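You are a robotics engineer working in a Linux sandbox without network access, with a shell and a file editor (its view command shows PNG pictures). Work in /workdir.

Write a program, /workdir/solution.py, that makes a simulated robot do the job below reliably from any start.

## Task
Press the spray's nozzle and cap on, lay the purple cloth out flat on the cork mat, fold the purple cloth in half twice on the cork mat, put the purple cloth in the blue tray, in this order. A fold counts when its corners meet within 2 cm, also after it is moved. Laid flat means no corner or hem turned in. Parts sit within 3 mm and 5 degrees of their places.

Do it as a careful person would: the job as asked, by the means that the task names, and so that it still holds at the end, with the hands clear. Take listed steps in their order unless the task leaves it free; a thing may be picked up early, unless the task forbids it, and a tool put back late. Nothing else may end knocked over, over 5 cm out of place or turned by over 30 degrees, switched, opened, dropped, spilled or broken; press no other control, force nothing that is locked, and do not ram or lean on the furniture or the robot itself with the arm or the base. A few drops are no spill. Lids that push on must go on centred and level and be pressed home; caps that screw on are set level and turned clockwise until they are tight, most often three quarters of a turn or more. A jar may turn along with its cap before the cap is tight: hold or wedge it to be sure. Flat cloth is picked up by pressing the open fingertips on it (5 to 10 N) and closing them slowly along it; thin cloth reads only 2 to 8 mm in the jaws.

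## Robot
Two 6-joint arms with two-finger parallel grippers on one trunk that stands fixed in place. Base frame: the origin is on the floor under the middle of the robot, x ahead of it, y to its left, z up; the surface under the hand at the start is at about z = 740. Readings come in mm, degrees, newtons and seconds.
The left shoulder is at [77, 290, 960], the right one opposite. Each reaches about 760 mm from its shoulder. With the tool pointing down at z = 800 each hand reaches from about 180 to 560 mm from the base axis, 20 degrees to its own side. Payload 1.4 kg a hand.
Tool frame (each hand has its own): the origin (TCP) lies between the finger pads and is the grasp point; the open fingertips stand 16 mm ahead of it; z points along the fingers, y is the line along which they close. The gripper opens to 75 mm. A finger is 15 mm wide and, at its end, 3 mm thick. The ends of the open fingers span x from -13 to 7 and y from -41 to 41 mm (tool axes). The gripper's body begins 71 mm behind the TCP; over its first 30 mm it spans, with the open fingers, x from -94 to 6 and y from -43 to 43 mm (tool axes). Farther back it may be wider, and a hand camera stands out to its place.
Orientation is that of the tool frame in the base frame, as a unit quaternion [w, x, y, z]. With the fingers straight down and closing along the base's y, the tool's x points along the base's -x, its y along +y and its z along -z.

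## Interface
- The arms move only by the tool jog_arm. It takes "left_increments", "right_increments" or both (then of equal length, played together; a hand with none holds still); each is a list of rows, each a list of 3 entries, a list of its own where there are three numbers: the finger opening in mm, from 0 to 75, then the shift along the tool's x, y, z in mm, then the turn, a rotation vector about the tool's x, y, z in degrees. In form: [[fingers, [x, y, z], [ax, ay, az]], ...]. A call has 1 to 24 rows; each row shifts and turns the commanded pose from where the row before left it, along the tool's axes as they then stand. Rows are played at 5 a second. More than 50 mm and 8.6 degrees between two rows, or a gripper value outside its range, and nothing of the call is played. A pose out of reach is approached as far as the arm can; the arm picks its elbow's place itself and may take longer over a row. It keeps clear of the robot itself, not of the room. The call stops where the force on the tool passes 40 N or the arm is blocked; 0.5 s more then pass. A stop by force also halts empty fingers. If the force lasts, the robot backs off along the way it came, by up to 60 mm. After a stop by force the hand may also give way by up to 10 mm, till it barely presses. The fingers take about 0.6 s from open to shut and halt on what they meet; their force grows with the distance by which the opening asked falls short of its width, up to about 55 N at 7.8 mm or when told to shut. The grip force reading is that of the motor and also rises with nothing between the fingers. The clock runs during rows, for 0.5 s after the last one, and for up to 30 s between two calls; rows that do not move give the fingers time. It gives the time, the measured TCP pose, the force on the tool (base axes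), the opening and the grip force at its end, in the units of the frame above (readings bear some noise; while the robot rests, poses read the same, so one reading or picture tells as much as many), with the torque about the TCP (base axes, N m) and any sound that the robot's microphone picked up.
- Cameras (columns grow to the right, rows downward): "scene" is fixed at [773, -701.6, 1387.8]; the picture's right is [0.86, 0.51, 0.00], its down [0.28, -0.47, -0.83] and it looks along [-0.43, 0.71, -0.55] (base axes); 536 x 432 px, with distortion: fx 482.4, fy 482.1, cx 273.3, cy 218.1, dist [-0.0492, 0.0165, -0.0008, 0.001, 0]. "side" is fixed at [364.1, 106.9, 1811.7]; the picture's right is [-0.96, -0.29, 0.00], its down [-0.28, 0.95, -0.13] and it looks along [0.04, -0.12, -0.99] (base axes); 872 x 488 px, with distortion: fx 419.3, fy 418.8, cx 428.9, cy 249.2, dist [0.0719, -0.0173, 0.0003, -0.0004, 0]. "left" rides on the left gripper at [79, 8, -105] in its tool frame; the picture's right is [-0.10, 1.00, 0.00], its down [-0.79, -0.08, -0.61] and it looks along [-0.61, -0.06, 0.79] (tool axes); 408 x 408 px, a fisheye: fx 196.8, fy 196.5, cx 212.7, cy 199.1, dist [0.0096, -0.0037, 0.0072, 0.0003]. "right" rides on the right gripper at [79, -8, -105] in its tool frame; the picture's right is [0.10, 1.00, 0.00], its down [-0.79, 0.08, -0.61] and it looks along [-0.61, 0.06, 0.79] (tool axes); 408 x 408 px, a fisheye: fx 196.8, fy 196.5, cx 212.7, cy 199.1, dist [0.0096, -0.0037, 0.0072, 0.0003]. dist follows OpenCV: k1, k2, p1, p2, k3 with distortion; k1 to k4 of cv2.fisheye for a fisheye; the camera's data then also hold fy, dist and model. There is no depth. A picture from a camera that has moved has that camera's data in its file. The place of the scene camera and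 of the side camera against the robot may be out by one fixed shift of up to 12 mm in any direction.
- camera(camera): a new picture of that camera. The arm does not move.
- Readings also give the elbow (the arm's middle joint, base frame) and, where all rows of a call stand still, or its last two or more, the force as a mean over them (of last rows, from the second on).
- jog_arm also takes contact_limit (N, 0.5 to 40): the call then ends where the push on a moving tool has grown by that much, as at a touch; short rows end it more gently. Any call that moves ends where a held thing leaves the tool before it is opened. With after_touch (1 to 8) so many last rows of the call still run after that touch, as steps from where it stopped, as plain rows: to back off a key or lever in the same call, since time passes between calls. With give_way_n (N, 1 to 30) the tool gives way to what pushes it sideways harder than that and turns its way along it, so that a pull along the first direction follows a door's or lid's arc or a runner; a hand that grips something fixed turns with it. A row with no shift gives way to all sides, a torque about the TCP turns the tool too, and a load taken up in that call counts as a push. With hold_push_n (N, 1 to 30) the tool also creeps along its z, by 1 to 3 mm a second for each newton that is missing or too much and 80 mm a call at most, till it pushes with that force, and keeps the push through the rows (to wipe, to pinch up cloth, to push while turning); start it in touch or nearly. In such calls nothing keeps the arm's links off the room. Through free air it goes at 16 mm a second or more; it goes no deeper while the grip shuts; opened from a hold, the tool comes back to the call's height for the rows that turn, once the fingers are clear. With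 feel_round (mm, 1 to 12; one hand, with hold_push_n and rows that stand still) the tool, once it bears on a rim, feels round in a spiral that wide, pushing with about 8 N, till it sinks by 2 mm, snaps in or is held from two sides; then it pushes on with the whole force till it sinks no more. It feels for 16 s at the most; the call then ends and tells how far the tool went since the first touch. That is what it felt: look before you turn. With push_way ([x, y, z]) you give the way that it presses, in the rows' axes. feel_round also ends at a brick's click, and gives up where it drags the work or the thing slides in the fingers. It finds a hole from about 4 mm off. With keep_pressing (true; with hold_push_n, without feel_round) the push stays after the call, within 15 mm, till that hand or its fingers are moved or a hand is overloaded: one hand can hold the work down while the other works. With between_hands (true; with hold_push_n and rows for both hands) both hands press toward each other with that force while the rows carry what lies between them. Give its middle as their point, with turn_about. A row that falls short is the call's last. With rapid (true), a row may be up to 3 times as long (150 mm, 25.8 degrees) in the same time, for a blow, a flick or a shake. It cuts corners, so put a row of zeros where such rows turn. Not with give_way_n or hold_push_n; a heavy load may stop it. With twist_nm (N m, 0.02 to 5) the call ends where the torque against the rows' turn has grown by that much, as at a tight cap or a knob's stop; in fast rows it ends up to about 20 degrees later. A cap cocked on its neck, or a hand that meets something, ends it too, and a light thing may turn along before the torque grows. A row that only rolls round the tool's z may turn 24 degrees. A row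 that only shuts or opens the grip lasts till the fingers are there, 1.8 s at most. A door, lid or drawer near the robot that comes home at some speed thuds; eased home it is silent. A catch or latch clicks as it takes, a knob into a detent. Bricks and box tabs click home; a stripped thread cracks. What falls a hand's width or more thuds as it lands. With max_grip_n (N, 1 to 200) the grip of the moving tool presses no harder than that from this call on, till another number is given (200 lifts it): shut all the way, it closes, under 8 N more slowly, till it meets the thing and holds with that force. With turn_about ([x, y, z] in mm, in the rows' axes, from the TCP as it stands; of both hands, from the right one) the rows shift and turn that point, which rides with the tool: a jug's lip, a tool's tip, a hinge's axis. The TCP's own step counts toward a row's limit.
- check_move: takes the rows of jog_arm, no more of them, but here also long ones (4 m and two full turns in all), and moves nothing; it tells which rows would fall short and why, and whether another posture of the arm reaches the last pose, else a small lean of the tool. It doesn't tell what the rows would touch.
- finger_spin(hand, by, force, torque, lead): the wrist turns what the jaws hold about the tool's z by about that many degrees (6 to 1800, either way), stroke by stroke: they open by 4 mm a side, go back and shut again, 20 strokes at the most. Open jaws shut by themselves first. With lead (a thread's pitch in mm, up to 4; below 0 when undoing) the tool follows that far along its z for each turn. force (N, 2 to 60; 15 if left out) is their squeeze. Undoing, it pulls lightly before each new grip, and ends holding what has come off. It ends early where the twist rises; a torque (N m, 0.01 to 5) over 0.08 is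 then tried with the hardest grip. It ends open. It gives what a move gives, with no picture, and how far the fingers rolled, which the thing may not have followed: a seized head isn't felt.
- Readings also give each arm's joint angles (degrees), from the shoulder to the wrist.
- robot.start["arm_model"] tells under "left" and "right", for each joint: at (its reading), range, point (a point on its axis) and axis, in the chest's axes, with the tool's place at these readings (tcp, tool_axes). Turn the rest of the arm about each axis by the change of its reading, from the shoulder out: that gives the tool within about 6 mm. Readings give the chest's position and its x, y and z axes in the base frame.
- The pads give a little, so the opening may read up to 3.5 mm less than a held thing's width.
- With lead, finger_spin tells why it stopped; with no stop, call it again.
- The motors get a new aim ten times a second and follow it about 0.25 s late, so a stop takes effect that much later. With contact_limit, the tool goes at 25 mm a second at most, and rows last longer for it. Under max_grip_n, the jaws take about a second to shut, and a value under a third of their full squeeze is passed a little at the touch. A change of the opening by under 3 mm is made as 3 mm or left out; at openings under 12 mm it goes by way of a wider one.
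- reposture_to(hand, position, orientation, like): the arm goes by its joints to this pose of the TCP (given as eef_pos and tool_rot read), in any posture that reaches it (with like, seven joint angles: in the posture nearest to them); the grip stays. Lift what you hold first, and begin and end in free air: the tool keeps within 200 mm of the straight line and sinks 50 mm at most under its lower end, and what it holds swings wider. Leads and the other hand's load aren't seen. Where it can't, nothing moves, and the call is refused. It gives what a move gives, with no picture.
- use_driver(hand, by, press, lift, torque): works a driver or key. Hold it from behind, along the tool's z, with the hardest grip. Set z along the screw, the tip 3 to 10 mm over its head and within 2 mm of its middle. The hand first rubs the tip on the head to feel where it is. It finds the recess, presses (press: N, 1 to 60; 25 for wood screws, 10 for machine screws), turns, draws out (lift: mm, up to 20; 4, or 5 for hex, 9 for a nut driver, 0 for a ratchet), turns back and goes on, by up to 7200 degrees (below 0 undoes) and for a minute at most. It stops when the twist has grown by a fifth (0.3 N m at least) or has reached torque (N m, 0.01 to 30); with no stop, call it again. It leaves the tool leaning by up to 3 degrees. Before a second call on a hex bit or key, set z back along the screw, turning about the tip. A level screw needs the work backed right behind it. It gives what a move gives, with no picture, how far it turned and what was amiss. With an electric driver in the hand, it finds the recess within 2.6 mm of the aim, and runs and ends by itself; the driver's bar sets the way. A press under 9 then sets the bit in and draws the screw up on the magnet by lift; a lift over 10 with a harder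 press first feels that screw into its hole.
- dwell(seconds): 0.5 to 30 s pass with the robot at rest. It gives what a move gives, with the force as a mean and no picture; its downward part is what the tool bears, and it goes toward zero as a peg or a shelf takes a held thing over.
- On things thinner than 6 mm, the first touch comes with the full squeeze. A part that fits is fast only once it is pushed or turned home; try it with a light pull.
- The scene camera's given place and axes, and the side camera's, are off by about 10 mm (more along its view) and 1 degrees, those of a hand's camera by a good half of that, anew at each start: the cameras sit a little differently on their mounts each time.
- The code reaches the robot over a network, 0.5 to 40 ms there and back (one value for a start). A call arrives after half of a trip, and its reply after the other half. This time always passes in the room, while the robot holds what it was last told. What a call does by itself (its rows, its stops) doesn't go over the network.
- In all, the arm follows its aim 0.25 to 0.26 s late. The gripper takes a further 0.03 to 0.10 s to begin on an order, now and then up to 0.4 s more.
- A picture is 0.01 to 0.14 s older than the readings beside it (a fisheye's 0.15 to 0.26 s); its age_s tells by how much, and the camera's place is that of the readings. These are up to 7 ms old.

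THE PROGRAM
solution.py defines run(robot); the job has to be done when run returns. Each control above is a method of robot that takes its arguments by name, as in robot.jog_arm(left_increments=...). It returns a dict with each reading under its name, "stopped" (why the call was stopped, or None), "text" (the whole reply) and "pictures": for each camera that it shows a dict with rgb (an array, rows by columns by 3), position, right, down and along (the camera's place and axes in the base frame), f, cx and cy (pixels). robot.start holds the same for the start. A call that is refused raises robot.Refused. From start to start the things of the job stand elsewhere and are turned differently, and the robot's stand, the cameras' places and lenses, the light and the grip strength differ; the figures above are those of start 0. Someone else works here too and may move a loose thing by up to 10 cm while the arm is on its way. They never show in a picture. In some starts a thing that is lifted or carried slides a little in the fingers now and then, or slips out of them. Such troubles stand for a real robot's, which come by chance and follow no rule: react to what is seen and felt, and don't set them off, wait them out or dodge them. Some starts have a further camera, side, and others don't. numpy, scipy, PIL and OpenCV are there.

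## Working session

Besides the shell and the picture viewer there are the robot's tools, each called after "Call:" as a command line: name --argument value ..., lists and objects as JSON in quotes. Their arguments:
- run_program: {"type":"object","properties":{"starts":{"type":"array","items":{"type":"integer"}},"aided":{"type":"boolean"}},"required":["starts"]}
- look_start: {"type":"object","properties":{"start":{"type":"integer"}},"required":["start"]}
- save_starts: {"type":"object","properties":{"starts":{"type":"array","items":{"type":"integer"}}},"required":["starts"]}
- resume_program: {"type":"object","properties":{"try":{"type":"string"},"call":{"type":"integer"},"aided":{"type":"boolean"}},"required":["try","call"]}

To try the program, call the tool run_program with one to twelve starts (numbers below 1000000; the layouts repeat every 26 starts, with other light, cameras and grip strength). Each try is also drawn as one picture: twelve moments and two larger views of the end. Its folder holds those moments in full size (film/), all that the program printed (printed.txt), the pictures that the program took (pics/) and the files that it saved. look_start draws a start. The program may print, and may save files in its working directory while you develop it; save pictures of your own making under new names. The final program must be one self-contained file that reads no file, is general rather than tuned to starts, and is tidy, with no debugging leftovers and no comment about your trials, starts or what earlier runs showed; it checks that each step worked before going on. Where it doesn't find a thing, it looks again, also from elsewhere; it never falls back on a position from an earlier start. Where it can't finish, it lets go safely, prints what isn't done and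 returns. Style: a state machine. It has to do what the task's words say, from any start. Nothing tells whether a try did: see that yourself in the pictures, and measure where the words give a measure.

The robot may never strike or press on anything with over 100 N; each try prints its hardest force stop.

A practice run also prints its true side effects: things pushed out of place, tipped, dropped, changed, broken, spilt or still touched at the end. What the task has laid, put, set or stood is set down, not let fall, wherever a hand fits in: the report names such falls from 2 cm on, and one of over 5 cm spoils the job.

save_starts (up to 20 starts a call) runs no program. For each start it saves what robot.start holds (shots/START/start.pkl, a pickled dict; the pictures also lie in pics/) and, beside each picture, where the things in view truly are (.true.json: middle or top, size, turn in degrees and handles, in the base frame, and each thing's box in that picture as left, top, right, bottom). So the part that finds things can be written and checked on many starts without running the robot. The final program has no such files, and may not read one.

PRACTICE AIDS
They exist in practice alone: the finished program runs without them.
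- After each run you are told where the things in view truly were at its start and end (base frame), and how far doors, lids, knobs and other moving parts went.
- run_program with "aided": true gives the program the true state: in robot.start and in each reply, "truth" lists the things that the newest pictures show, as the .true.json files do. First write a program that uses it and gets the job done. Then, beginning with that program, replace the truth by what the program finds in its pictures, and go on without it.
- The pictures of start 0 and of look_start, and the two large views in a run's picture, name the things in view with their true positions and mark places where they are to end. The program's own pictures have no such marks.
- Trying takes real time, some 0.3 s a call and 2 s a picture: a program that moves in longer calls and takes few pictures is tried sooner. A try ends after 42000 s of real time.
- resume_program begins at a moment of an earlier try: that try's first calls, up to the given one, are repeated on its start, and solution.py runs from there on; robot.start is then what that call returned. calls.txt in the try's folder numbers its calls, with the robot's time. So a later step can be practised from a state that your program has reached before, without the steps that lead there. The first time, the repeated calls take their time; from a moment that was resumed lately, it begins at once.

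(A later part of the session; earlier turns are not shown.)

```bash
cd /workdir && cat src/cloth.py src/clothsee.py
```

```text
# ---------------------------------------------------------------- handling the cloth

SHUT = 1.2


def outline_in(views, plan, z=MAT_Z + 2.0):
    """The outline of the largest patch of cloth that views show, or None."""
    round_brush = cv2.getStructuringElement(cv2.MORPH_ELLIPSE, (9, 9))
    patches = blobs(cv2.morphologyEx(cloth_map(views, plan, z).astype(np.uint8), cv2.MORPH_CLOSE, round_brush), 4000)
    return Outline(patches[0], plan, views) if patches else None


def survey(rig, aside=0.0):
    """The cloth's outline, seen from above by both hands' cameras, which follow it if it lies off the mat's middle."""
    centre = rig.mat.centre
    plan = TopMap(centre - [260.0, 400.0, 0.0], centre + [340.0, 520.0, 0.0])
    for otherwise in (150.0, -70.0, 0.0):
        poses = {arm: (vec(min(centre[0] - 90.0, 410.0), centre[1] + arm.kin.sign * 150.0 + aside, 1010.0),
                       tool_axes(aside / 6.0 - arm.kin.sign * 25.0, 22.0)) for arm in rig.arms}
        glide(rig, poses, {arm: [OPEN] for arm in rig.arms})
        found = outline_in([arm.look() for arm in rig.arms], plan)
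        better = otherwise if found is None else np.clip(found.centre[1] - centre[1], -70.0, 150.0)
        if found is not None and abs(better - aside) < 120.0:
            return found
        aside = better
    raise Failed("the cloth is not to be seen")


def pinch_postures(spots, weight, tilt=10.0):
    """Postures for the hands at spots, and their cost.

    A spot is a point for the fingertips, a direction that the jaws are to be near, and any further points to be reached."""
    costs = {arm: weight * np.abs(wrap(2.0 * (YAWS + 90.0 - heading(jaws)))) / 2.0 + 0.15 * np.abs(wrap(YAWS - outward(arm, tip)))
             + 0.7 * np.abs(TILTS - tilt) + np.maximum(TILTS - 30.0, 0.0) + sum(strain(arm, *tip_pose(point, POSTURES)) for point in further)
             for arm, (tip, jaws, *further) in spots.items()}
    return best_postures({arm: spot[0] for arm, spot in spots.items()}, dict.fromkeys(spots, POSTURES), costs, (0.0, 70.0))


def hover(rig, seen, tips, postures):
    """Bring the hands over spots of the cloth and check that it still lies as it was seen. Returns the hands' views."""
    goals = {arm: tip_pose(tips[arm] + UP * 115.0, postures[arm]) if arm in tips else home(arm)
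             for arm in rig.arms if arm not in holding(rig)}
    glide(rig, goals)
    rig.play({arm: path(arm.aimed, tip_pose(tips[arm] + UP * 70.0, postures[arm])) for arm in tips})
    views = {}
    for arm, tip in tips.items():
        if norm(tip_of(arm.pose) - tip - UP * 70.0) > 25.0:
            raise Failed(f"the {arm.side} hand did not get over the cloth")
        view = views[arm] = arm.look()
        view.origin, view.axes = arm.model.camera(arm.q)
        near = (norm(seen.plan.xy - tip[:2]) < 70.0) & (ndimage.distance_transform_edt(seen.mask) > 8.0)
        missing = np.mean(seen.plan.of(view, bare(view.image), MAT_Z + 2.0)[near] > 0.5)
        log('   hover', arm.side, yt(postures[arm]), round(float(missing), 2))
        if missing > 0.15:
            raise Failed("the cloth is not where it was seen")
    return views


def slip_row(stopped):
    """The row in which a call ended because cloth slid off a pad, or 0. While the jaws close, that does no harm."""
    match = re.search(r"row (\d+).*left the tool", stopped or "")
    return int(match[1]) if match else 0


def stroke(rig, shifts, openings, push):
    """Hand by hand, press the fingertips down and move the fingers from one opening to another while the hand shifts."""
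    for arm, shift in shifts.items():
        shares = np.r_[np.zeros(9), np.linspace(0.0, 1.0, 8), 1.0]
        while len(shares) > 1:
            point, axes = arm.aimed
            poses = [(point + shift * (share - shares[0]), axes) if share > last else None for last, share in zip(shares, shares[1:])]
            stopped = arm.play(poses, np.interp(shares[1:], (0.0, 1.0), openings),
                               hold_push_n=push, push_way=(arm.axes.T @ -UP).tolist(), max_grip_n=200.0)
            shares = shares[slip_row(stopped) or len(shares):]


def lower(rig, tips, postures, opening, height=12.0, rounds=1):
    """Bring the open fingertips to a height over spots, placed so that they land on them under a push."""
    goals = {arm: tip_pose(tips[arm] - 7.0 * at_height(postures[arm][:, 2], 0.0) + UP * height, postures[arm]) for arm in tips}
    rig.play({arm: path(arm.aimed, goals[arm], 15.0) + [None] for arm in tips}, dict.fromkeys(tips, [opening]))
    for _ in range(rounds):
        settle(rig, goals)


def pinch(rig, tips, postures, opening, shifts=None):
    """Pinch the cloth up at spots. A hand that gets nothing tries once more, pressing harder."""
    lower(rig, tips, postures, opening)
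    stroke(rig, shifts or dict.fromkeys(tips, np.zeros(3)), (opening, SHUT), 7.0)
    log('   pinch', [(arm.side[0], (tip_of(arm.pose) - tips[arm]).round(1).tolist(), arm.width, arm.force[2]) for arm in tips])
    for arm in set(tips) - set(holding(rig)):
        rise(rig, [arm], UP * 12.0)
        lower(rig, {arm: at_height(tip_of(arm.pose), MAT_Z)}, postures, opening)
        stroke(rig, {arm: np.zeros(3)}, (opening, SHUT), 10.0)
        log('   repinch', arm.side, arm.width)
    check_grip(rig, list(tips), opening)


def check_grip(rig, arms, opening):
    if set(holding(rig)) != set(arms):
        release(rig, arms, opening)
        raise Failed("the fingers did not get the cloth")


def settle(rig, goals):
    """Work off what the soft joints have left of a move."""
    fixes = {arm: (arm.aimed[0] + 0.85 * (point - arm.point), from_rotvec(0.7 * to_rotvec(axes @ arm.axes.T)) @ arm.aimed[1])
             for arm, (point, axes) in goals.items()}
    rig.play({arm: [fix, None] for arm, fix in fixes.items()})


def rise(rig, arms, by=UP * 70.0):
    rig.play({arm: path(arm.pose, (arm.point + by, arm.axes), 12.0) for arm in arms})


def release(rig, arms, opening=40.0):
    rig.play(dict.fromkeys(arms, [None] * 4), dict.fromkeys(arms, np.linspace(SHUT, opening, 5)[1:]))
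    rise(rig, arms)


def holding(rig):
    return [arm for arm in rig.arms if arm.grip == SHUT and 0.9 < arm.width < 14.0]


def waypoints(stages, step=60.0):
    """Points at most a step apart on the straight ways between stages, without the first."""
    points = []
    for a, b in zip(stages, stages[1:]):
        count = int(np.ceil(max(np.abs(b - a).max(), 1.0) / step))
        points += [a + (b - a) * k / count for k in range(1, count + 1)]
    return points


def carry(rig, ways, wishes, step=22.0):
    """Lead the cloth along ways, and check that it stays in the hands."""
    poses, cost = plan_carry({arm: arm.aimed for arm in ways}, ways, wishes, step)
    if cost > 1000.0:
        raise Failed("the hands cannot follow the way that the cloth has to go")
    stopped = rig.play(poses)
    if stopped or set(holding(rig)) != set(ways):
        raise Failed(f"the cloth was not carried all the way ({stopped or 'it left the fingers'})")


def work_place(rig):
    """Where the flat cloth's middle is to lie: all on the mat, as handy as may be, and with room between it and the bottle."""
    x, y, _ = rig.posts["bottle"][0]
    beside = min(abs(x - strip_edge(rig) + 14.0), abs(x - rig.mat.centre[0] + 110.0))
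    least = y + 128.0 + np.sqrt(max(145.0 ** 2 - beside ** 2, 95.0 ** 2))
    return rig.mat.centre + np.clip(vec(450.0, max(least, 2.0), MAT_Z) - rig.mat.centre, [-16.0, 0.0, 0.0], [16.0, 25.0, 0.0])


def strip_edge(rig):
    """How far ahead the once folded cloth's loose edges are to lie."""
    return max(rig.mat.centre[0] - 30.0, 430.0)


def drape(rig, arm):
    """Let the cloth hang from one hand and draw it across the mat, so that its lowest corner trails."""
    tip, side = tip_of(arm.aimed), arm.kin.sign
    middle = vec(min(rig.mat.centre[0], 470.0), *rig.mat.centre[1:])
    way = waypoints([tip, at_height(tip, max(tip[2], MAT_Z + 120.0)), middle + vec(0.0, side * 290.0, 340.0),
                     middle + vec(0.0, side * -50.0, 40.0), middle + vec(0.0, side * -130.0, 16.0)])
    carry(rig, {arm: way}, {arm: [tool_axes(side * -45.0, 15.0)] * len(way)}, 26.0)
    release(rig, [arm])


def fetch(rig, seen, corners, depth=24.0):
    """Take the first of some corners that a hand reaches well, and drape the cloth from it."""
    options = []
    for rank, corner in enumerate(corners):
        tip = corner.point + unit(corner.inward + unit(seen.centre - corner.point)) * depth
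        for arm in rig.arms:
            postures, cost = pinch_postures({arm: (tip, np.cross(UP, corner.inward))}, 0.3)
            options.append((cost + 40.0 * rank + 60.0 * (arm is rig.right), arm, tip, postures))
    cost, arm, tip, postures = min(options, key=lambda option: option[0])
    if cost > 1000.0:
        raise Failed("the cloth is out of reach")
    hover(rig, seen, {arm: tip}, postures)
    pinch(rig, {arm: tip}, postures, 52.0)
    drape(rig, arm)


class Span:
    """Both hands holding the cloth. A stage is the middle between them, their line's turn from the y axis and their distance."""

    def __init__(self, rig):
        self.rig = rig
        self.first = self.stage()
        self.axes = {arm: rot(2, -self.first[3]) @ arm.axes for arm in rig.arms}

    def stage(self):
        left, right = (tip_of(arm.aimed) for arm in self.rig.arms)
        return np.r_[(left + right) / 2.0, wrap(heading(left - right) - 90.0), norm((left - right)[:2])]

    def go(self, stages, step=22.0, lean=0.0):
        """Go through stages, leaning the hands about their line by the end."""
        scale = vec(1.0, 1.0, 1.0, 3.0, 1.0)
        way = [stage / scale for stage in waypoints([stage * scale for stage in [self.stage()] + stages])]
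        leans = np.linspace(0.0, lean, len(way) + 1)[1:]
        ways = {arm: [w[:3] + arm.kin.sign * w[4] / 2.0 * along(90.0 + w[3]) for w in way] for arm in self.axes}
        wishes = {arm: [rot(2, w[3]) @ rot(1, -more) @ axes for w, more in zip(way, leans)] for arm, axes in self.axes.items()}
        carry(self.rig, ways, wishes, step)

    def tension(self):
        left, right = self.rig.arms
        return float((right.force - left.force) @ unit(left.point - right.point)) / 2.0

    def stretch(self, most):
        """Draw the hands apart till the cloth is taut. Returns their distance."""
        stage, slack = self.stage(), None
        for _ in range(20):
            if stage[4] > most:
                break
            step = 4.0 if slack is not None and self.tension() > slack + 1.0 else 8.0
            out = along(90.0 + stage[3]) * step / 2.0
            self.rig.play({arm: [(arm.aimed[0] + arm.kin.sign * out, arm.aimed[1]), None, None] for arm in self.axes}, exact=True)
            stage = self.stage()
            slack = min(self.tension(), 1.5) if slack is None else slack
            if self.tension() > slack + 2.5:
                break
        log('   tension', round(self.tension(), 1), round(norm(tip_of(self.rig.left.pose) - tip_of(self.rig.right.pose))), round(stage[4]))
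        return stage[4] + PAR['ease']


def hem_cost(seen, first, second):
    """How little the outline from one corner to another looks like a whole hem with clean corners."""
    chord = second.point - first.point
    stretch = seen.stretch(first.index, first.index + (second.index - first.index) % len(seen.points))
    bend = np.abs(np.cross(stretch - first.point, unit(chord))[:, 2]).max()
    length = 0.5 * max(SIDE - 6.0 - norm(chord), 0.0) + 1.5 * max(norm(chord) - SIDE - 6.0, 0.0)
    return length + 0.6 * bend + sum(0.3 * max(90.0 - c.angle, 0.0) + 0.6 * max(c.angle - 92.0, 0.0) for c in (first, second))


def grip_spot(corner, depth):
    return corner.point + corner.inward * depth, np.cross(UP, corner.inward)


def edge_holds(rig, ends, turn, toward):
    """Holds at two corners: on the edge between them if the cloth is to be laid toward the robot, else on the edges beside it."""
    holds = {}
    for arm, corner in zip(rig.arms, ends):
        side, other = sorted(corner.sides, key=lambda side: side @ along(turn + 90.0) * arm.kin.sign, reverse=not toward)
        inset = 14.0 + PAR['depth0'] * np.tan(np.radians(np.clip(90.0 - corner.angle, 0.0, 35.0)))
        holds[arm] = Hold(corner.point, unit(other - (other @ side) * side), side, PAR['depth0'], inset, turn)
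    return holds


def choose_grips(rig, seen, corners, last, depth, by_edges):
    """The two corners to spread the cloth from, other than those held last: spots, postures and, if edges can be raked, holds."""
    pairs = [(hem_cost(seen, a, b) + PAR['again'] * all(any(norm((c.point - p)[:2]) < 65.0 for p in last) for c in (a, b)), a, b)
             for a in corners for b in corners if norm(a.point - b.point) > 150.0]
    options = []
    for unlike, *pair in sorted(pairs, key=lambda pair: pair[0])[:5]:
        for ends in (pair, pair[::-1]):
            turn = wrap(heading(ends[0].point - ends[1].point) - 90.0)
            if abs(turn) > 115.0:
                continue
            toward = (seen.centre - ends[0].point) @ along(turn) > 0.0
            spots = {arm: grip_spot(corner, depth) for arm, corner in zip(rig.arms, ends)}
            ways = [({arm: spot[0] for arm, spot in spots.items()}, *pinch_postures(spots, 0.3), None)]
            if by_edges:
                holds = edge_holds(rig, ends, turn, toward)
                ways.append((*rake_postures(holds), holds))
            for tips, postures, cost, holds in ways:
                if cost < 1000.0:
                    pinched = (12.0 + 25.0 * (seen.area > 0.8)) * by_edges + 6.0 * toward
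                    options.append((unlike + 0.06 * cost + 0.1 * abs(turn) + pinched * (holds is None), unlike, tips, postures, holds))
    return min(options, key=lambda option: option[0])[1:] if options else None


def spread(rig, seen):
    """Hang the cloth taut between both hands and lay it on the mat, the held edge leading.

    Returns the way along x that it was laid, and whether the jaws could be levelled at the end."""
    def stage(x, z):
        return vec(x, place[1], MAT_Z + z, 0.0, width)

    span, place = Span(rig), work_place(rig)
    first = span.first
    way = -np.sign((seen.centre - first[:3]) @ along(first[3]))
    end = place[0] + way * 112.0
    start = np.clip(end - way * 390.0, 240.0, 710.0)
    width = first[4]
    span.go([first + vec(0.0, 0.0, 110.0, 0.0, 0.0), stage(np.clip(first[0], 380.0, 500.0), 320.0)], 30.0)
    width = span.stretch(330.0)
    span.go([stage(start, 315.0)], 30.0)
    spy('hang')
    level = max(abs(end - start) - 275.0, 71.0)
    span.go([stage(start + way * 70.0, 240.0), stage(start + way * level, 240.0)] + [stage(end - way * back, z) for back, z in PAR['prof']])
    tips = {arm: tip_of(arm.aimed) for arm in rig.arms}
    costs = {arm: angle_between(POSTURES, span.axes[arm]) + angle_between(POSTURES, arm.axes)
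             + strain(arm, *tip_pose(tip, halfway(POSTURES, arm.axes)), spare=-5.0) for arm, tip in tips.items()}
    postures, cost = best_postures(tips, dict.fromkeys(tips, POSTURES), costs)
    log('   laid', way, first[3], first[4], width, [(yt(span.axes[a]), ytl(a.axes), yt(postures[a])) for a in tips], round(cost))
    if cost < 1000.0:
        rig.play({arm: path(arm.aimed, tip_pose(tip, postures[arm])) for arm, tip in tips.items()})
    spy('laid')
    return way, cost < 1000.0


def spread_by_edges(rig, seen, holds):
    """Spread the cloth from two raked corners. Returns where they end."""
    take(rig, seen, holds)
    signs = {arm: -np.sign(arm.axes[:, 1] @ hold.way) for arm, hold in holds.items()}
    spread(rig, seen)
    ends = [tip_of(arm.pose) for arm in holds]
    let_fall(rig, {arm: unit(at_height(arm.axes[:, 1], 0.0)) * sign for arm, sign in signs.items()}, *PAR['fall0'])
    return ends


def spread_by_pinches(rig, seen, tips, postures, opening):
    """Spread the cloth from two pinched corners, and smooth the pinches out. Returns where they end."""
    def gathered(axes, line):
        return 0.5 * opening * abs(axes[:, 1] @ line) * line

    hover(rig, seen, tips, postures)
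    line = unit(tips[rig.left] - tips[rig.right])
    pinch(rig, tips, postures, opening, {arm: -arm.kin.sign * gathered(postures[arm], line) - UP for arm in tips})
    way, level = spread(rig, seen)
    if not level:
        release(rig, rig.arms)
        return []
    stroke(rig, {arm: arm.kin.sign * gathered(arm.axes, along(90.0)) + way * gathered(arm.axes, along(0.0)) for arm in tips}, (SHUT, opening), 4.0)
    ends = [tip_of(arm.pose) for arm in tips]
    rise(rig, rig.arms)
    return ends


# ---------------------------------------------------------------- seeing the cloth

SIDE = 297.0


def purple(image):
    """How purple each pixel is, from 0 to 1."""
    red, green, blue = np.moveaxis(image / (image.sum(-1, keepdims=True) + 0.08), -1, 0)
    return np.clip(np.minimum((red + blue) / 2.0 - green, 3.0 * (np.minimum(red, blue) - green)) / 0.075, 0.0, 1.0)


def bare(image):
    """How surely each pixel shows the bench, the mat or the tray, from 0 to 1."""
    return (1.0 - purple(image)) * ((image.max(-1) > 0.55) | (image[..., 0] > 1.5 * image[..., 2] + 0.05))


class TopMap:
    """A plan of the bench at 1 mm a cell; rows run along x and columns along y."""

    def __init__(self, low, high):
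        self.low = np.asarray(low, float)[:2]
        x, y = np.meshgrid(np.arange(low[0], high[0]), np.arange(low[1], high[1]), indexing="ij")
        self.xy = np.stack([x, y], -1)

    def of(self, view, image, z):
        return view.sample(image, np.dstack([self.xy, np.full(self.xy.shape[:2], z)]))


def cloth_map(views, plan, z=MAT_Z + 2.0):
    """Cells that some view shows purple and none shows as bare bench, mat or tray."""
    cloth, ground = (np.max([plan.of(view, kind(view.image), z) for view in views], axis=0) for kind in (purple, bare))
    return (cloth > 0.5) & (ground < 0.5)


class Outline:
    """The cloth's outline on the bench, as points 1 mm apart, with its convex corners."""

    def __init__(self, mask, plan, views):
        self.mask, self.plan, self.views = mask, plan, views
        contour = max(cv2.findContours(mask.astype(np.uint8), cv2.RETR_EXTERNAL, cv2.CHAIN_APPROX_NONE)[0], key=len)
        points = ndimage.gaussian_filter1d(contour[:, 0, ::-1] + plan.low, 1.5, axis=0, mode="wrap")
        points = np.vstack([points, points[:1]])
        length = np.concatenate([[0.0], np.cumsum(norm(np.diff(points, axis=0)))])
        steps = np.arange(0.0, length[-1], 1.0)
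        self.points = np.column_stack([np.interp(steps, length, column) for column in points.T] + [0 * steps + MAT_Z])
        self.area = cv2.contourArea(contour) / SIDE ** 2
        self.centre = at_height(plan.xy[mask].mean(0), MAT_Z)
        if self.turning(20).sum() < 0:
            self.points = self.points[::-1]
        turning = self.turning(22)
        peaks = (turning == ndimage.maximum_filter1d(turning, 41, mode="wrap")) & (turning > 28.0)
        self.corners = [Corner(self, index) for index in np.flatnonzero(peaks)]

    def turning(self, reach):
        ahead = np.roll(self.points, -reach, 0) - self.points
        return wrap(heading(ahead) - heading(np.roll(ahead, reach, 0)))

    def stretch(self, first, last):
        return self.points[np.arange(first, last) % len(self.points)]


class Corner:
    """A convex corner of the outline: its point, its inner angle and the direction into the cloth."""

    def __init__(self, outline, index):
        self.index = index
        self.point = outline.points[index]
        back, ahead = outline.stretch(index - 40, index - 8)[::-1], outline.stretch(index + 8, index + 40)
        self.sides = [unit(side[16:].mean(0) - side[:16].mean(0)) for side in (back, ahead)]
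        self.angle = np.degrees(np.arccos(np.clip(self.sides[0] @ self.sides[1], -1.0, 1.0)))
        self.inward = unit(unit(back.mean(0) - self.point) + unit(ahead.mean(0) - self.point))


class Quad:
    """Four straight lines fitted to an outline. The corners run anticlockwise."""

    def __init__(self, outline):
        points = outline.points
        box = np.pad(cv2.boxPoints(cv2.minAreaRect(points[:, :2].astype(np.float32))), [(0, 0), (0, 1)], constant_values=MAT_Z)
        corners = box[np.argsort(heading(box - box.mean(0)))].astype(float)
        for _ in range(4):
            ways = np.roll(corners, -1, 0) - corners
            share = ((points[:, None] - corners) * ways).sum(-1) / norm(ways) ** 2
            off = np.cross(points[:, None] - corners, unit(ways))[..., 2]
            lines = []
            for k in range(4):
                near = (np.abs(off).argmin(1) == k) & (np.abs(share[:, k] - 0.5) < 0.42)
                slope, shift = np.polyfit(share[near, k], off[near, k], 1) if near.sum() > 20 else (0.0, 0.0)
                out = np.cross(unit(ways[k]), UP)
                lines.append((corners[k] + shift * out, ways[k] + slope * out))
            corners = np.array([p + u * np.cross(q - p, v)[2] / np.cross(u, v)[2] for (p, u), (q, v) in zip(lines[-1:] + lines, lines)])
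        self.corners, self.centre = corners, corners.mean(0)
        self.ways = np.roll(corners, -1, 0) - corners
        self.sides = norm(self.ways)
        self.gaps = norm(points[:, None] - corners).min(0)
        self.wobble = np.abs(off).min(1).max()


class Tray:
    """The blue tray: a square with a low rim."""

    HALF, FLOOR, RIM = 108.0, 744.0, 770.0

    def __init__(self, centre, yaw):
        self.centre, self.axes = at_height(centre, self.FLOOR), rot(2, yaw)

    @classmethod
    def find(cls, views, mat):
        """The tray, if the views together show all of it."""
        plan = TopMap(mat.centre - [250.0, 100.0, 0.0], mat.centre + [480.0, 620.0, 0.0])
        mask = np.zeros(plan.xy.shape[:2], bool)
        for view in views:
            red, green, blue = np.moveaxis(view.image / (view.image.sum(-1, keepdims=True) + 0.1), -1, 0)
            shown = ((green - red > 0.05) & (blue - green > 0.06)).astype(np.float32)
            mask |= (plan.of(view, shown, cls.FLOOR) > 0.5) & (plan.of(view, shown, cls.RIM) > 0.5)
        patches = blobs(mask, 5000)
        if not patches:
            return None
        centre, sides, yaw = cv2.minAreaRect(plan.xy[patches[0]].astype(np.float32))
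        log('   tray', np.array(centre) - mat.centre[:2], np.array(sides), yaw)
        return cls(centre, (yaw + 45.0) % 90.0 - 45.0) if np.abs(np.array(sides) - 2.0 * cls.HALF).max() < 22.0 else None

    def local(self, points):
        return ((points - self.centre) @ self.axes)[..., :2]
```

```bash
cd /workdir && cat tools/hs.py tools/tv.py tools/shots.py; cat src/view.py; ls runs | tail -30; nproc; df -h /workdir | tail -1
```

```text
exec(open('/workdir/tools/ck.py').read())
import re
ims=[];lab=[]
for r in sys.argv[2:]:
    S,mat=shots(r)
    for v in S:
        if v.tag and re.search(sys.argv[1],v.tag) and v.fisheye:
            ims.append(cv2.resize(v.bgr[110:290,110:310],None,fx=3,fy=3,interpolation=cv2.INTER_CUBIC)); lab.append(f'{r[-7:]} {v.n} {v.tag}')
mont(ims,'view/a.png',4,480,lab)
# usage: tv.py regex RUNGLOB.. : rectified top views (contrast enhanced) of tagged hand views, true corners marked
exec(open('/workdir/tools/ck.py').read())
import re
ims=[];lab=[]
for r in sys.argv[2:]:
  for d in sorted(glob.glob(f'/workdir/runs/{r}')):
    S,mat=shots(d.split('/')[-1])
    for v in S:
        if v.tag and re.search(sys.argv[1],v.tag) and v.fisheye:
            C=tru(v,mat,'cloth','own_corners'); c=tru(v,mat,'cloth','centre')
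            x,y=np.meshgrid(np.arange(110,-110,-.6),np.arange(110,-110,-.6),indexing='ij')
            g=np.dstack([x+c[0],y+c[1],0*x+750]); im=v.sample(v.bgr,g)
            im=np.uint8(255*(im/255.)**.8)
            for p in v.on_plane(v.project(C),750): cv2.circle(im,(int((c[1]+110-p[1])/.6),int((c[0]+110-p[0])/.6)),2,(0,0,255),-1)
            ims.append(im); lab.append(f'{d.split("/")[-1].replace("_start","/")} {v.n} m{norm(C[:,None]-C).max():.0f}')
sel=eval('list(range(len(ims)))'+os.environ.get('SEL',''))
mont([ims[i] for i in sel],'view/a.png',int(os.environ.get('COLS',4)),366,[lab[i] for i in sel])
from common import *
exec(load('kin','view','calib'))
np.set_printoptions(precision=1,suppress=True,linewidth=200)
def shots(run):
    d=pickle.load(open(glob.glob(f'runs/{run}')[0]+'/shots.pkl','rb'));out=[]
    for s in d['shots']:
        v=View(s['pic']);v.__dict__.update(s);v.bgr=np.ascontiguousarray(s['pic']['rgb'][...,::-1]);out.append(v)
    mat=None
    if d['mat']: mat=Mat(d['mat'][0],0);mat.axes=d['mat'][1]
    return out,mat

# ---------------------------------------------------------------- cameras

class View:
    """One picture with its lens and its place in the base frame."""

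    def __init__(self, picture):
        self.image = balanced(np.asarray(picture["rgb"]))
        self.origin = np.array(picture["position"], float)
        axes = np.column_stack([picture["right"], picture["down"], picture["along"]])
        self.axes = Rotation.from_matrix(axes).as_matrix()
        self.focal = vec(picture["f"], picture.get("fy", picture["f"]))
        self.centre = vec(picture["cx"], picture["cy"])
        self.dist = np.array(picture.get("dist", np.zeros(5)), float)
        self.fisheye = picture.get("model") == "fisheye"

    def pixels(self, local):
        """Pixels of points given in the camera's own axes."""
        x, y, z = np.moveaxis(np.asarray(local, float), -1, 0)
        k = self.dist
        if self.fisheye:
            r = np.maximum(np.hypot(x, y), 1e-9)
            t = np.minimum(np.arctan2(r, z), 1.6)
            s = t * (1 + t * t * (k[0] + t * t * (k[1] + t * t * (k[2] + t * t * k[3])))) / r
            u, v = x * s, y * s
        else:
            z = np.maximum(z, 1e-3)
            x, y = np.clip(x / z, -1.8, 1.8), np.clip(y / z, -1.8, 1.8)
            r2 = np.minimum(x * x + y * y, 2.0)
            s = 1 + r2 * (k[0] + r2 * (k[1] + r2 * k[4]))
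            u = x * s + 2 * k[2] * x * y + k[3] * (r2 + 2 * x * x)
            v = y * s + k[2] * (r2 + 2 * y * y) + 2 * k[3] * x * y
        return np.stack([u, v], -1) * self.focal + self.centre

    def local_rays(self, pixels):
        """Unit directions of pixels in the camera's own axes."""
        uv = (np.asarray(pixels, float) - self.centre) / self.focal
        k = self.dist
        if self.fisheye:
            r = np.maximum(np.linalg.norm(uv, axis=-1, keepdims=True), 1e-9)
            t = r
            for _ in range(8):
                t = r / (1 + t * t * (k[0] + t * t * (k[1] + t * t * (k[2] + t * t * k[3]))))
            return np.concatenate([uv / r * np.sin(t), np.cos(t)], -1)
        xy, one = uv, np.ones_like(uv[..., :1])
        for _ in range(8):
            xy = xy + uv - (self.pixels(np.concatenate([xy, one], -1)) - self.centre) / self.focal
        rays = np.concatenate([xy, one], -1)
        return rays / np.linalg.norm(rays, axis=-1, keepdims=True)

    def project(self, points):
        return self.pixels((np.asarray(points, float) - self.origin) @ self.axes)

    def shows(self, pixels):
        """Whether pixels lie inside the picture and the lens's circle."""
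        inside = ((pixels > 1.0) & (pixels < np.array(self.image.shape[1::-1]) - 2.0)).all(-1)
        return inside & ((norm((pixels - self.centre) / self.focal) < 1.08) | (not self.fisheye))

    def rays(self, pixels):
        return self.local_rays(pixels) @ self.axes.T

    def on_plane(self, pixels, z):
        rays = self.rays(pixels)
        return self.origin + rays * ((z - self.origin[2]) / np.minimum(rays[..., 2:], -1e-3))

    def sample(self, image, points, fill=0):
        """An image's values where a grid of base-frame points appears in it."""
        uv = self.project(points).astype(np.float32)
        return cv2.remap(image, uv[..., 0], uv[..., 1], cv2.INTER_LINEAR, borderValue=fill)

107_start0
108_start0
109_start0
110_start0
111_start0
112_start0
113_start0
114_start11
114_start12
114_start14
114_start15
114_start17
114_start19
114_start21
114_start24
114_start4
114_start5
114_start7
114_start8
115_start19
116_start26
116_start27
116_start28
116_start29
116_start31
116_start35
116_start37
116_start38
116_start43
116_start45
2
/dev/vda        252G  5.8G   76G   8% /
```

```bash
cd /workdir && cat src/arm.py src/dev.py
```

```text
# ---------------------------------------------------------------- arms

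class Failed(Exception):
    """A step did not work; the message says what was seen or felt."""


class GiveUp(Exception):
    """The job cannot be finished; the message says why."""


def path(start, end, step=30.0, turn=7.0):
    """Evenly spaced poses on the straight way from one pose to another, without the first."""
    spin = to_rotvec(start[1].T @ end[1])
    count = int(np.ceil(max(1.0, norm(end[0] - start[0]) / step, norm(spin) / turn)))
    return [(start[0] + (end[0] - start[0]) * k / count, start[1] @ from_rotvec(spin * k / count))
            for k in range(1, count + 1)]


class Arm:
    """One arm. Its point and axes are the true pose of the tool, as far as the model knows it."""

    LINK_GIVE = vec(0.04, 0.04, 0.05, 0.5, 0.7, 0.7)
    MOTOR_GIVE = vec(0.15, 0.125, 0.125, 1.8, 2.2, 2.5)

    def __init__(self, rig, side, start):
        self.rig, self.side = rig, side
        self.kin = Kinematics(start["arm_model"][side], start["chest position"])
        self.read(start)
        camera = View(start["pictures"][side])
        point, axes = self.aim = self.kin.forward(self.q)
        self.model = TrueArm(self.kin, (axes.T @ (camera.origin - point), axes.T @ camera.axes))
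        self.grip = min(self.width, OPEN)
        self.held, self.unloaded = None, []

    def read(self, reply):
        angles = np.delete(np.array(reply[self.side + "_joint angles"], float), 2)
        self.q = self.kin.inverse(np.array(reply[self.side + "_eef_pos"], float), self.kin.forward(angles)[1])
        if np.abs(self.q - angles).max() > 1.0:
            self.q = angles
        self.width = reply[self.side + "_grip_width"]
        self.force = np.array(reply.get(self.side + "_mean force") or reply[self.side + "_ft_force"], float)

    @property
    def pose(self):
        return self.model.tool(self.q)

    @property
    def point(self):
        return self.pose[0]

    @property
    def axes(self):
        return self.pose[1]

    @property
    def aimed(self):
        """The true pose that the motors are told to hold."""
        return self.model.tool(self.kin.inverse(*self.aim))

    def resync(self, lost, exact=False):
        """Keep the notion of the commanded pose near the measured one: stops and limits change it."""
        point, axes = self.kin.forward(self.q)
        miss, turn = point - self.aim[0], to_rotvec(self.aim[1].T @ axes)
        share = 1.0 if lost else 0.0 if exact else 1.0 if norm(miss) > 20.0 or norm(turn) > 6.0 else 0.15
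        self.aim = self.aim[0] + share * miss, self.aim[1] @ from_rotvec(share * turn)

    def margin(self, point, axes):
        return self.kin.margin(self.model.joints(point, axes))

    def rows(self, poses, grips):
        """Rows that take the commanded pose through true poses, and the commanded pose after each."""
        rows, aims = [], [self.aim]
        for pose, grip in zip(poses, grips):
            point, axes = aims[-1]
            goal = aims[-1] if pose is None else self.kin.forward(self.model.joints(*pose))
            shift, turn = axes.T @ (goal[0] - point), to_rotvec(axes.T @ goal[1])
            shift, turn = shift / max(1.0, norm(shift) / 49.0), turn / max(1.0, norm(turn) / 8.5)
            rows.append([float(np.clip(grip, 0.0, OPEN)), shift.tolist(), turn.tolist()])
            aims.append((point + axes @ shift, axes @ from_rotvec(turn)))
        return rows, aims[1:]

    def play(self, poses, grips=None, **options):
        return self.rig.play({self: poses}, None if grips is None else {self: grips}, **options)

    def move(self, point, axes=None, step=30.0, grip=None, **options):
        start = self.aimed
        poses = path(start, (np.asarray(point, float), start[1] if axes is None else axes), step)
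        return self.play(poses, None if grip is None else [grip] * len(poses), **options)

    def shift(self, by, **options):
        return self.move(self.aimed[0] + by, **options)

    def sink(self, goal, axes, most=3.0, step=2.5, onward=False):
        """Go straight down to a point in short steps, or till the push passes most (N), gives way or something snaps.

        Under a push the soft joints would swing the tool aside, so the command leads against that.
        It starts in free air unless it goes onward from a touch. Returns the push, the height and whether it snapped."""
        self.unloaded = self.unloaded if onward else []
        point, push, peak, snapped = self.point, 3.0 * onward, 0.0, False
        for _ in range(70):
            give = vec(0.0, 0.0, -np.clip(point[2] - goal[2], 0.5, step), 0.0, 0.0, 0.0)
            if push:
                give = self.kin.deflection(self.q, self.LINK_GIVE + self.MOTOR_GIVE)
                give *= -min(3.0, 4.0 / give[2])
            lean = to_rotvec(axes @ self.axes.T) - self.kin.deflection(self.q, self.LINK_GIVE)[3:] * push
            lean *= 0.25 * (norm(lean) > 1.5)
            aside = at_height(goal - point, 0.0) * (0.8 if push else 0.45)
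            aimed = self.aimed
            stopped = self.play([(aimed[0] + give[:3] + aside, from_rotvec(give[3:] + lean) @ aimed[1]), None, None], exact=True)
            recent = self.unloaded[-8:] or [self.force[2]]
            push = self.force[2] - np.median(recent)
            if push < np.clip(np.ptp(recent) + 1.5, 3.0, 6.0):
                self.unloaded.append(self.force[2])
                push = 0.0
            point = self.point + self.kin.deflection(self.q, self.LINK_GIVE)[:3] * push
            peak, snapped = max(peak, push), "snap" in str(self.rig.reply.get("heard"))
            log('      sink', round(push, 1), point - goal, self.force, snapped)
            if snapped or stopped or push > most or peak > max(push + 6.0, 9.0) or point[2] < goal[2] + 0.4:
                break
            if push and norm((point - goal)[:2]) > 7.0:
                break
        return push, point[2], snapped

    def fingers(self, opening, rows=1, **options):
        openings = np.linspace(min(self.width, OPEN), opening, rows + 1)[1:]
        return self.play([None] * rows, openings, **options)

    def glimpse(self):
        """The hand camera's view, placed by the arm's model alone: best for seeing things against the hand."""
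        self.play([None] * 2)
        view = View(self.rig.picture(self.side))
        view.origin, view.axes = self.model.camera(self.q)
        return view

    def look(self):
        """The hand camera's view, placed by the mat. A view from a new posture also refines the model."""
        view = self.glimpse()
        if all(np.abs(pose[0] - self.q).max() > 5.0 for pose in self.model.poses):
            self.model.learn(view, self.q, self.width, self.rig.mat)
        view.origin, view.axes = self.model.camera(self.q)
        self.rig.mat.locate(view, (0.25, 1.5))
        return view


class Rig:
    """The robot: both arms and the fixed cameras."""

    def __init__(self, robot):
        self.robot = robot
        self.left, self.right = self.arms = [Arm(self, side, robot.start) for side in ("left", "right")]
        self.fixed = {name: None for name in ("scene", "side") if name in robot.start["pictures"]}
        self.mat = self.tray = None
        self.posts = {}

    def picture(self, name):
        return self.robot.camera(camera=name)["pictures"][name]

    def look(self, name):
        """A fixed camera's view, placed by the mat the first time that it shows the mat well."""
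        view = View(self.picture(name))
        if self.fixed[name] is not None:
            view.origin, view.axes = self.fixed[name]
        elif self.mat.locate(view, (1.0, 15.0)) is not None:
            self.fixed[name] = view.origin, view.axes
        view.placed = self.fixed[name] is not None
        return view

    def play(self, poses, grips=None, exact=False, **options):
        """Play poses (None: stay) and openings for one arm or both. Returns why it stopped, if it did."""
        grips = grips or {}
        count = max(len(p) for p in poses.values())
        plans = {}
        for arm, way in poses.items():
            openings = list(grips.get(arm, [arm.grip]))
            plans[arm] = arm.rows(list(way) + [None] * (count - len(way)), openings + openings[-1:] * count)
        for first in range(0, count, 24):
            rows = {arm.side + "_increments": plan[0][first:first + 24] for arm, plan in plans.items()}
            self.reply = self.robot.jog_arm(**rows, **options)
            for arm in self.arms:
                arm.read(self.reply)
            for arm, (played, aims) in plans.items():
                last = min(first + 24, count) - 1
                arm.grip, arm.aim = played[last][0], aims[last]
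                arm.resync(bool(self.reply["stopped"]) or "hold_push_n" in options, exact)
            if self.reply["stopped"]:
                return self.reply["stopped"]
        return None
import time,types,pickle,os,io,builtins,traceback
np.set_printoptions(precision=1,suppress=True,linewidth=160)
_log=open('dev.txt','w')
NCALL=[0];CALLS=[]
def log(*a):
    builtins.print(f'[{NCALL[0]}]',*[np.round(x,2) if isinstance(x,float) else x for x in a],file=_log,flush=True)
class Wrap:
    def __init__(s,robot): s.r=robot;s.start=robot.start;s.Refused=robot.Refused;s.truth={};s.note(robot.start);s.pics=[];s.rig=None
    def note(s,r):
        for t in r.get('truth') or []:
            if 'centre' in t or t['name'] not in s.truth: s.truth[t['name']]=t
    def __getattr__(s,n):
        def f(**k):
            r=getattr(s.r,n)(**k);NCALL[0]+=1;s.note(r)
            if n!='camera': CALLS.append((NCALL[0],n,k,{a:b for a,b in r.items() if a not in('pictures','truth','text')}))
            if r.get('stopped'): log('STOP',n,r['stopped'])
            for l in r.get('text','').split('\n'):
                if l and not l.startswith(('t:','left_','right_','chest','left joints','right joints','stopped in row','stops so far','hardest press')) and n!='camera': log('TEXT',l[:300])
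            return r
        return f
SHOTS=[]
_View=View
class View(_View):
    def __init__(s,p):
        super().__init__(p); s.pic=p; s.n=NCALL[0]; s.tag=''
        w=W[0]
        if w is not None:
            s.truth=dict(w.truth)
            if w.rig is not None and w.rig.mat is not None: s.arms={a.side:(a.pose,a.width,a.q,a.model.camera_mount()) for a in w.rig.arms}
        SHOTS.append(s)
        if len(SHOTS)>12: SHOTS[-12]=types.SimpleNamespace(**{k:v for k,v in SHOTS[-12].__dict__.items() if k!='image' and (k!='pic' or SHOTS[-12].tag or globals().get('ALLSHOTS'))})
W=[None]
def dump():
    rig=W[0].rig
    for s in SHOTS:
        if hasattr(s,'pic') and s.pic['rgb'].ndim==3:
            s.pic=dict(s.pic,rgb=cv2.imencode('.png' if s.fisheye and not s.tag.startswith(('corner','survey_look')) else '.jpg',np.ascontiguousarray(s.pic['rgb'][...,::-1]))[1].ravel())
    pickle.dump(({a:b for a,b in W[0].start.items() if a not in('pictures','truth','text')},CALLS),open('calls.pkl','wb'))
    pickle.dump(dict(mat=(rig.mat.centre,rig.mat.axes) if rig and rig.mat else None,shots=[{k:v for k,v in s.__dict__.items() if k in('pic','n','tag','truth','arms','origin','axes','mount')} for s in SHOTS if s.tag or globals().get('ALLSHOTS')]),open('shots.pkl','wb'))
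def T(name):
    return [t for n,t in W[0].truth.items() if name in n][0]
def world(p):
    m=W[0].rig.mat
    return m.centre+(np.array(p,float)-MATTRUE[0])@m.axes.T
MATTRUE=[None]
class _P(pickle.Pickler):
    def persistent_id(s,o): return 'robot' if o is W[0] else None
    def reducer_override(s,o):
        if isinstance(o,type) and globals().get(o.__name__) is o and o.__name__ in MINE: return _cls,(o.__name__,)
        return NotImplemented
def _cls(n): return globals()[n]
def _enc(o,seen):
    if o is W[0]: return ('@robot',)
    if isinstance(o,type): return ('@cls',o.__name__)
    if type(o).__name__ in MINE:
        if id(o) in seen: return ('@ref',id(o))
        seen.add(id(o)); return ('@obj',type(o).__name__,id(o),_enc({k:v for k,v in o.__dict__.items() if k not in('reply','pic','truth','seen','arms0','recheck')},seen))
    if isinstance(o,dict): return ('@dict',[(_enc(k,seen),_enc(v,seen)) for k,v in o.items()])
    if isinstance(o,list): return [_enc(v,seen) for v in o]
    if isinstance(o,tuple): return ('@tup',[_enc(v,seen) for v in o])
    return o
def _dec(o,seen):
    if isinstance(o,list): return [_dec(v,seen) for v in o]
    if isinstance(o,tuple):
        if o[0]=='@robot': return W[0]
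        if o[0]=='@cls': return globals()[o[1]]
        if o[0]=='@ref': return seen[o[1]]
        if o[0]=='@tup': return tuple(_dec(v,seen) for v in o[1])
        if o[0]=='@dict': return {_dec(k,seen):_dec(v,seen) for k,v in o[1]}
        x=seen[o[2]]=object.__new__(globals()[o[1]]);x.__dict__.update(_dec(o[3],seen));return x
    return o
class _Mine:
    def __contains__(s,n): return isinstance(globals().get(n),type) and getattr(globals()[n],'__module__','')==Rig.__module__ and n!='Wrap'
MINE=_Mine()
def checkpoint(name,extra=None):
    rig=W[0].rig
    rig.left.play([None])
    W[0].truth['@last']={k:v for k,v in LAST.items() if k in('prs','before')}
    pickle.dump((_enc((rig,extra),set()),NCALL[0],MATTRUE[0],W[0].truth),open(f'ck_{rig.reply["t"]:.1f}.pkl','wb'))
    log('CHECKPOINT',name,'t',rig.reply['t'],'call',NCALL[0])
def begin(robot):
    W[0]=w=Wrap(robot)
    if robot.start['t']>0:
        import glob
        fs=sorted(glob.glob(f'/workdir/runs/*/ck_{robot.start["t"]:.1f}.pkl'))
        for f in fs[::-1]:
            st,NCALL[0],MATTRUE[0],tr=pickle.load(open(f,'rb'))
            rig,extra=_dec(st,{})
            if norm(rig.right.kin.forward(rig.right.q)[0]-robot.start['right_eef_pos'])<1.5: break
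        else: raise SystemExit('no checkpoint '+str(fs))
        w.truth={**tr,**w.truth};LAST.update(tr.get('@last',{}));w.rig=rig;[a.resync(False) for a in rig.arms];rig.reply=robot.start
        return rig,extra
    if 'cork mat' in w.truth: MATTRUE[0]=np.array(w.truth['cork mat']['top'])
    return None,None
def run(robot):
    rig,extra=begin(robot)
    try: experiment(W[0],rig,extra)
    except Exception:
        log(traceback.format_exc()); builtins.print('EXC',traceback.format_exc()[-100:])
    finally: dump()
```

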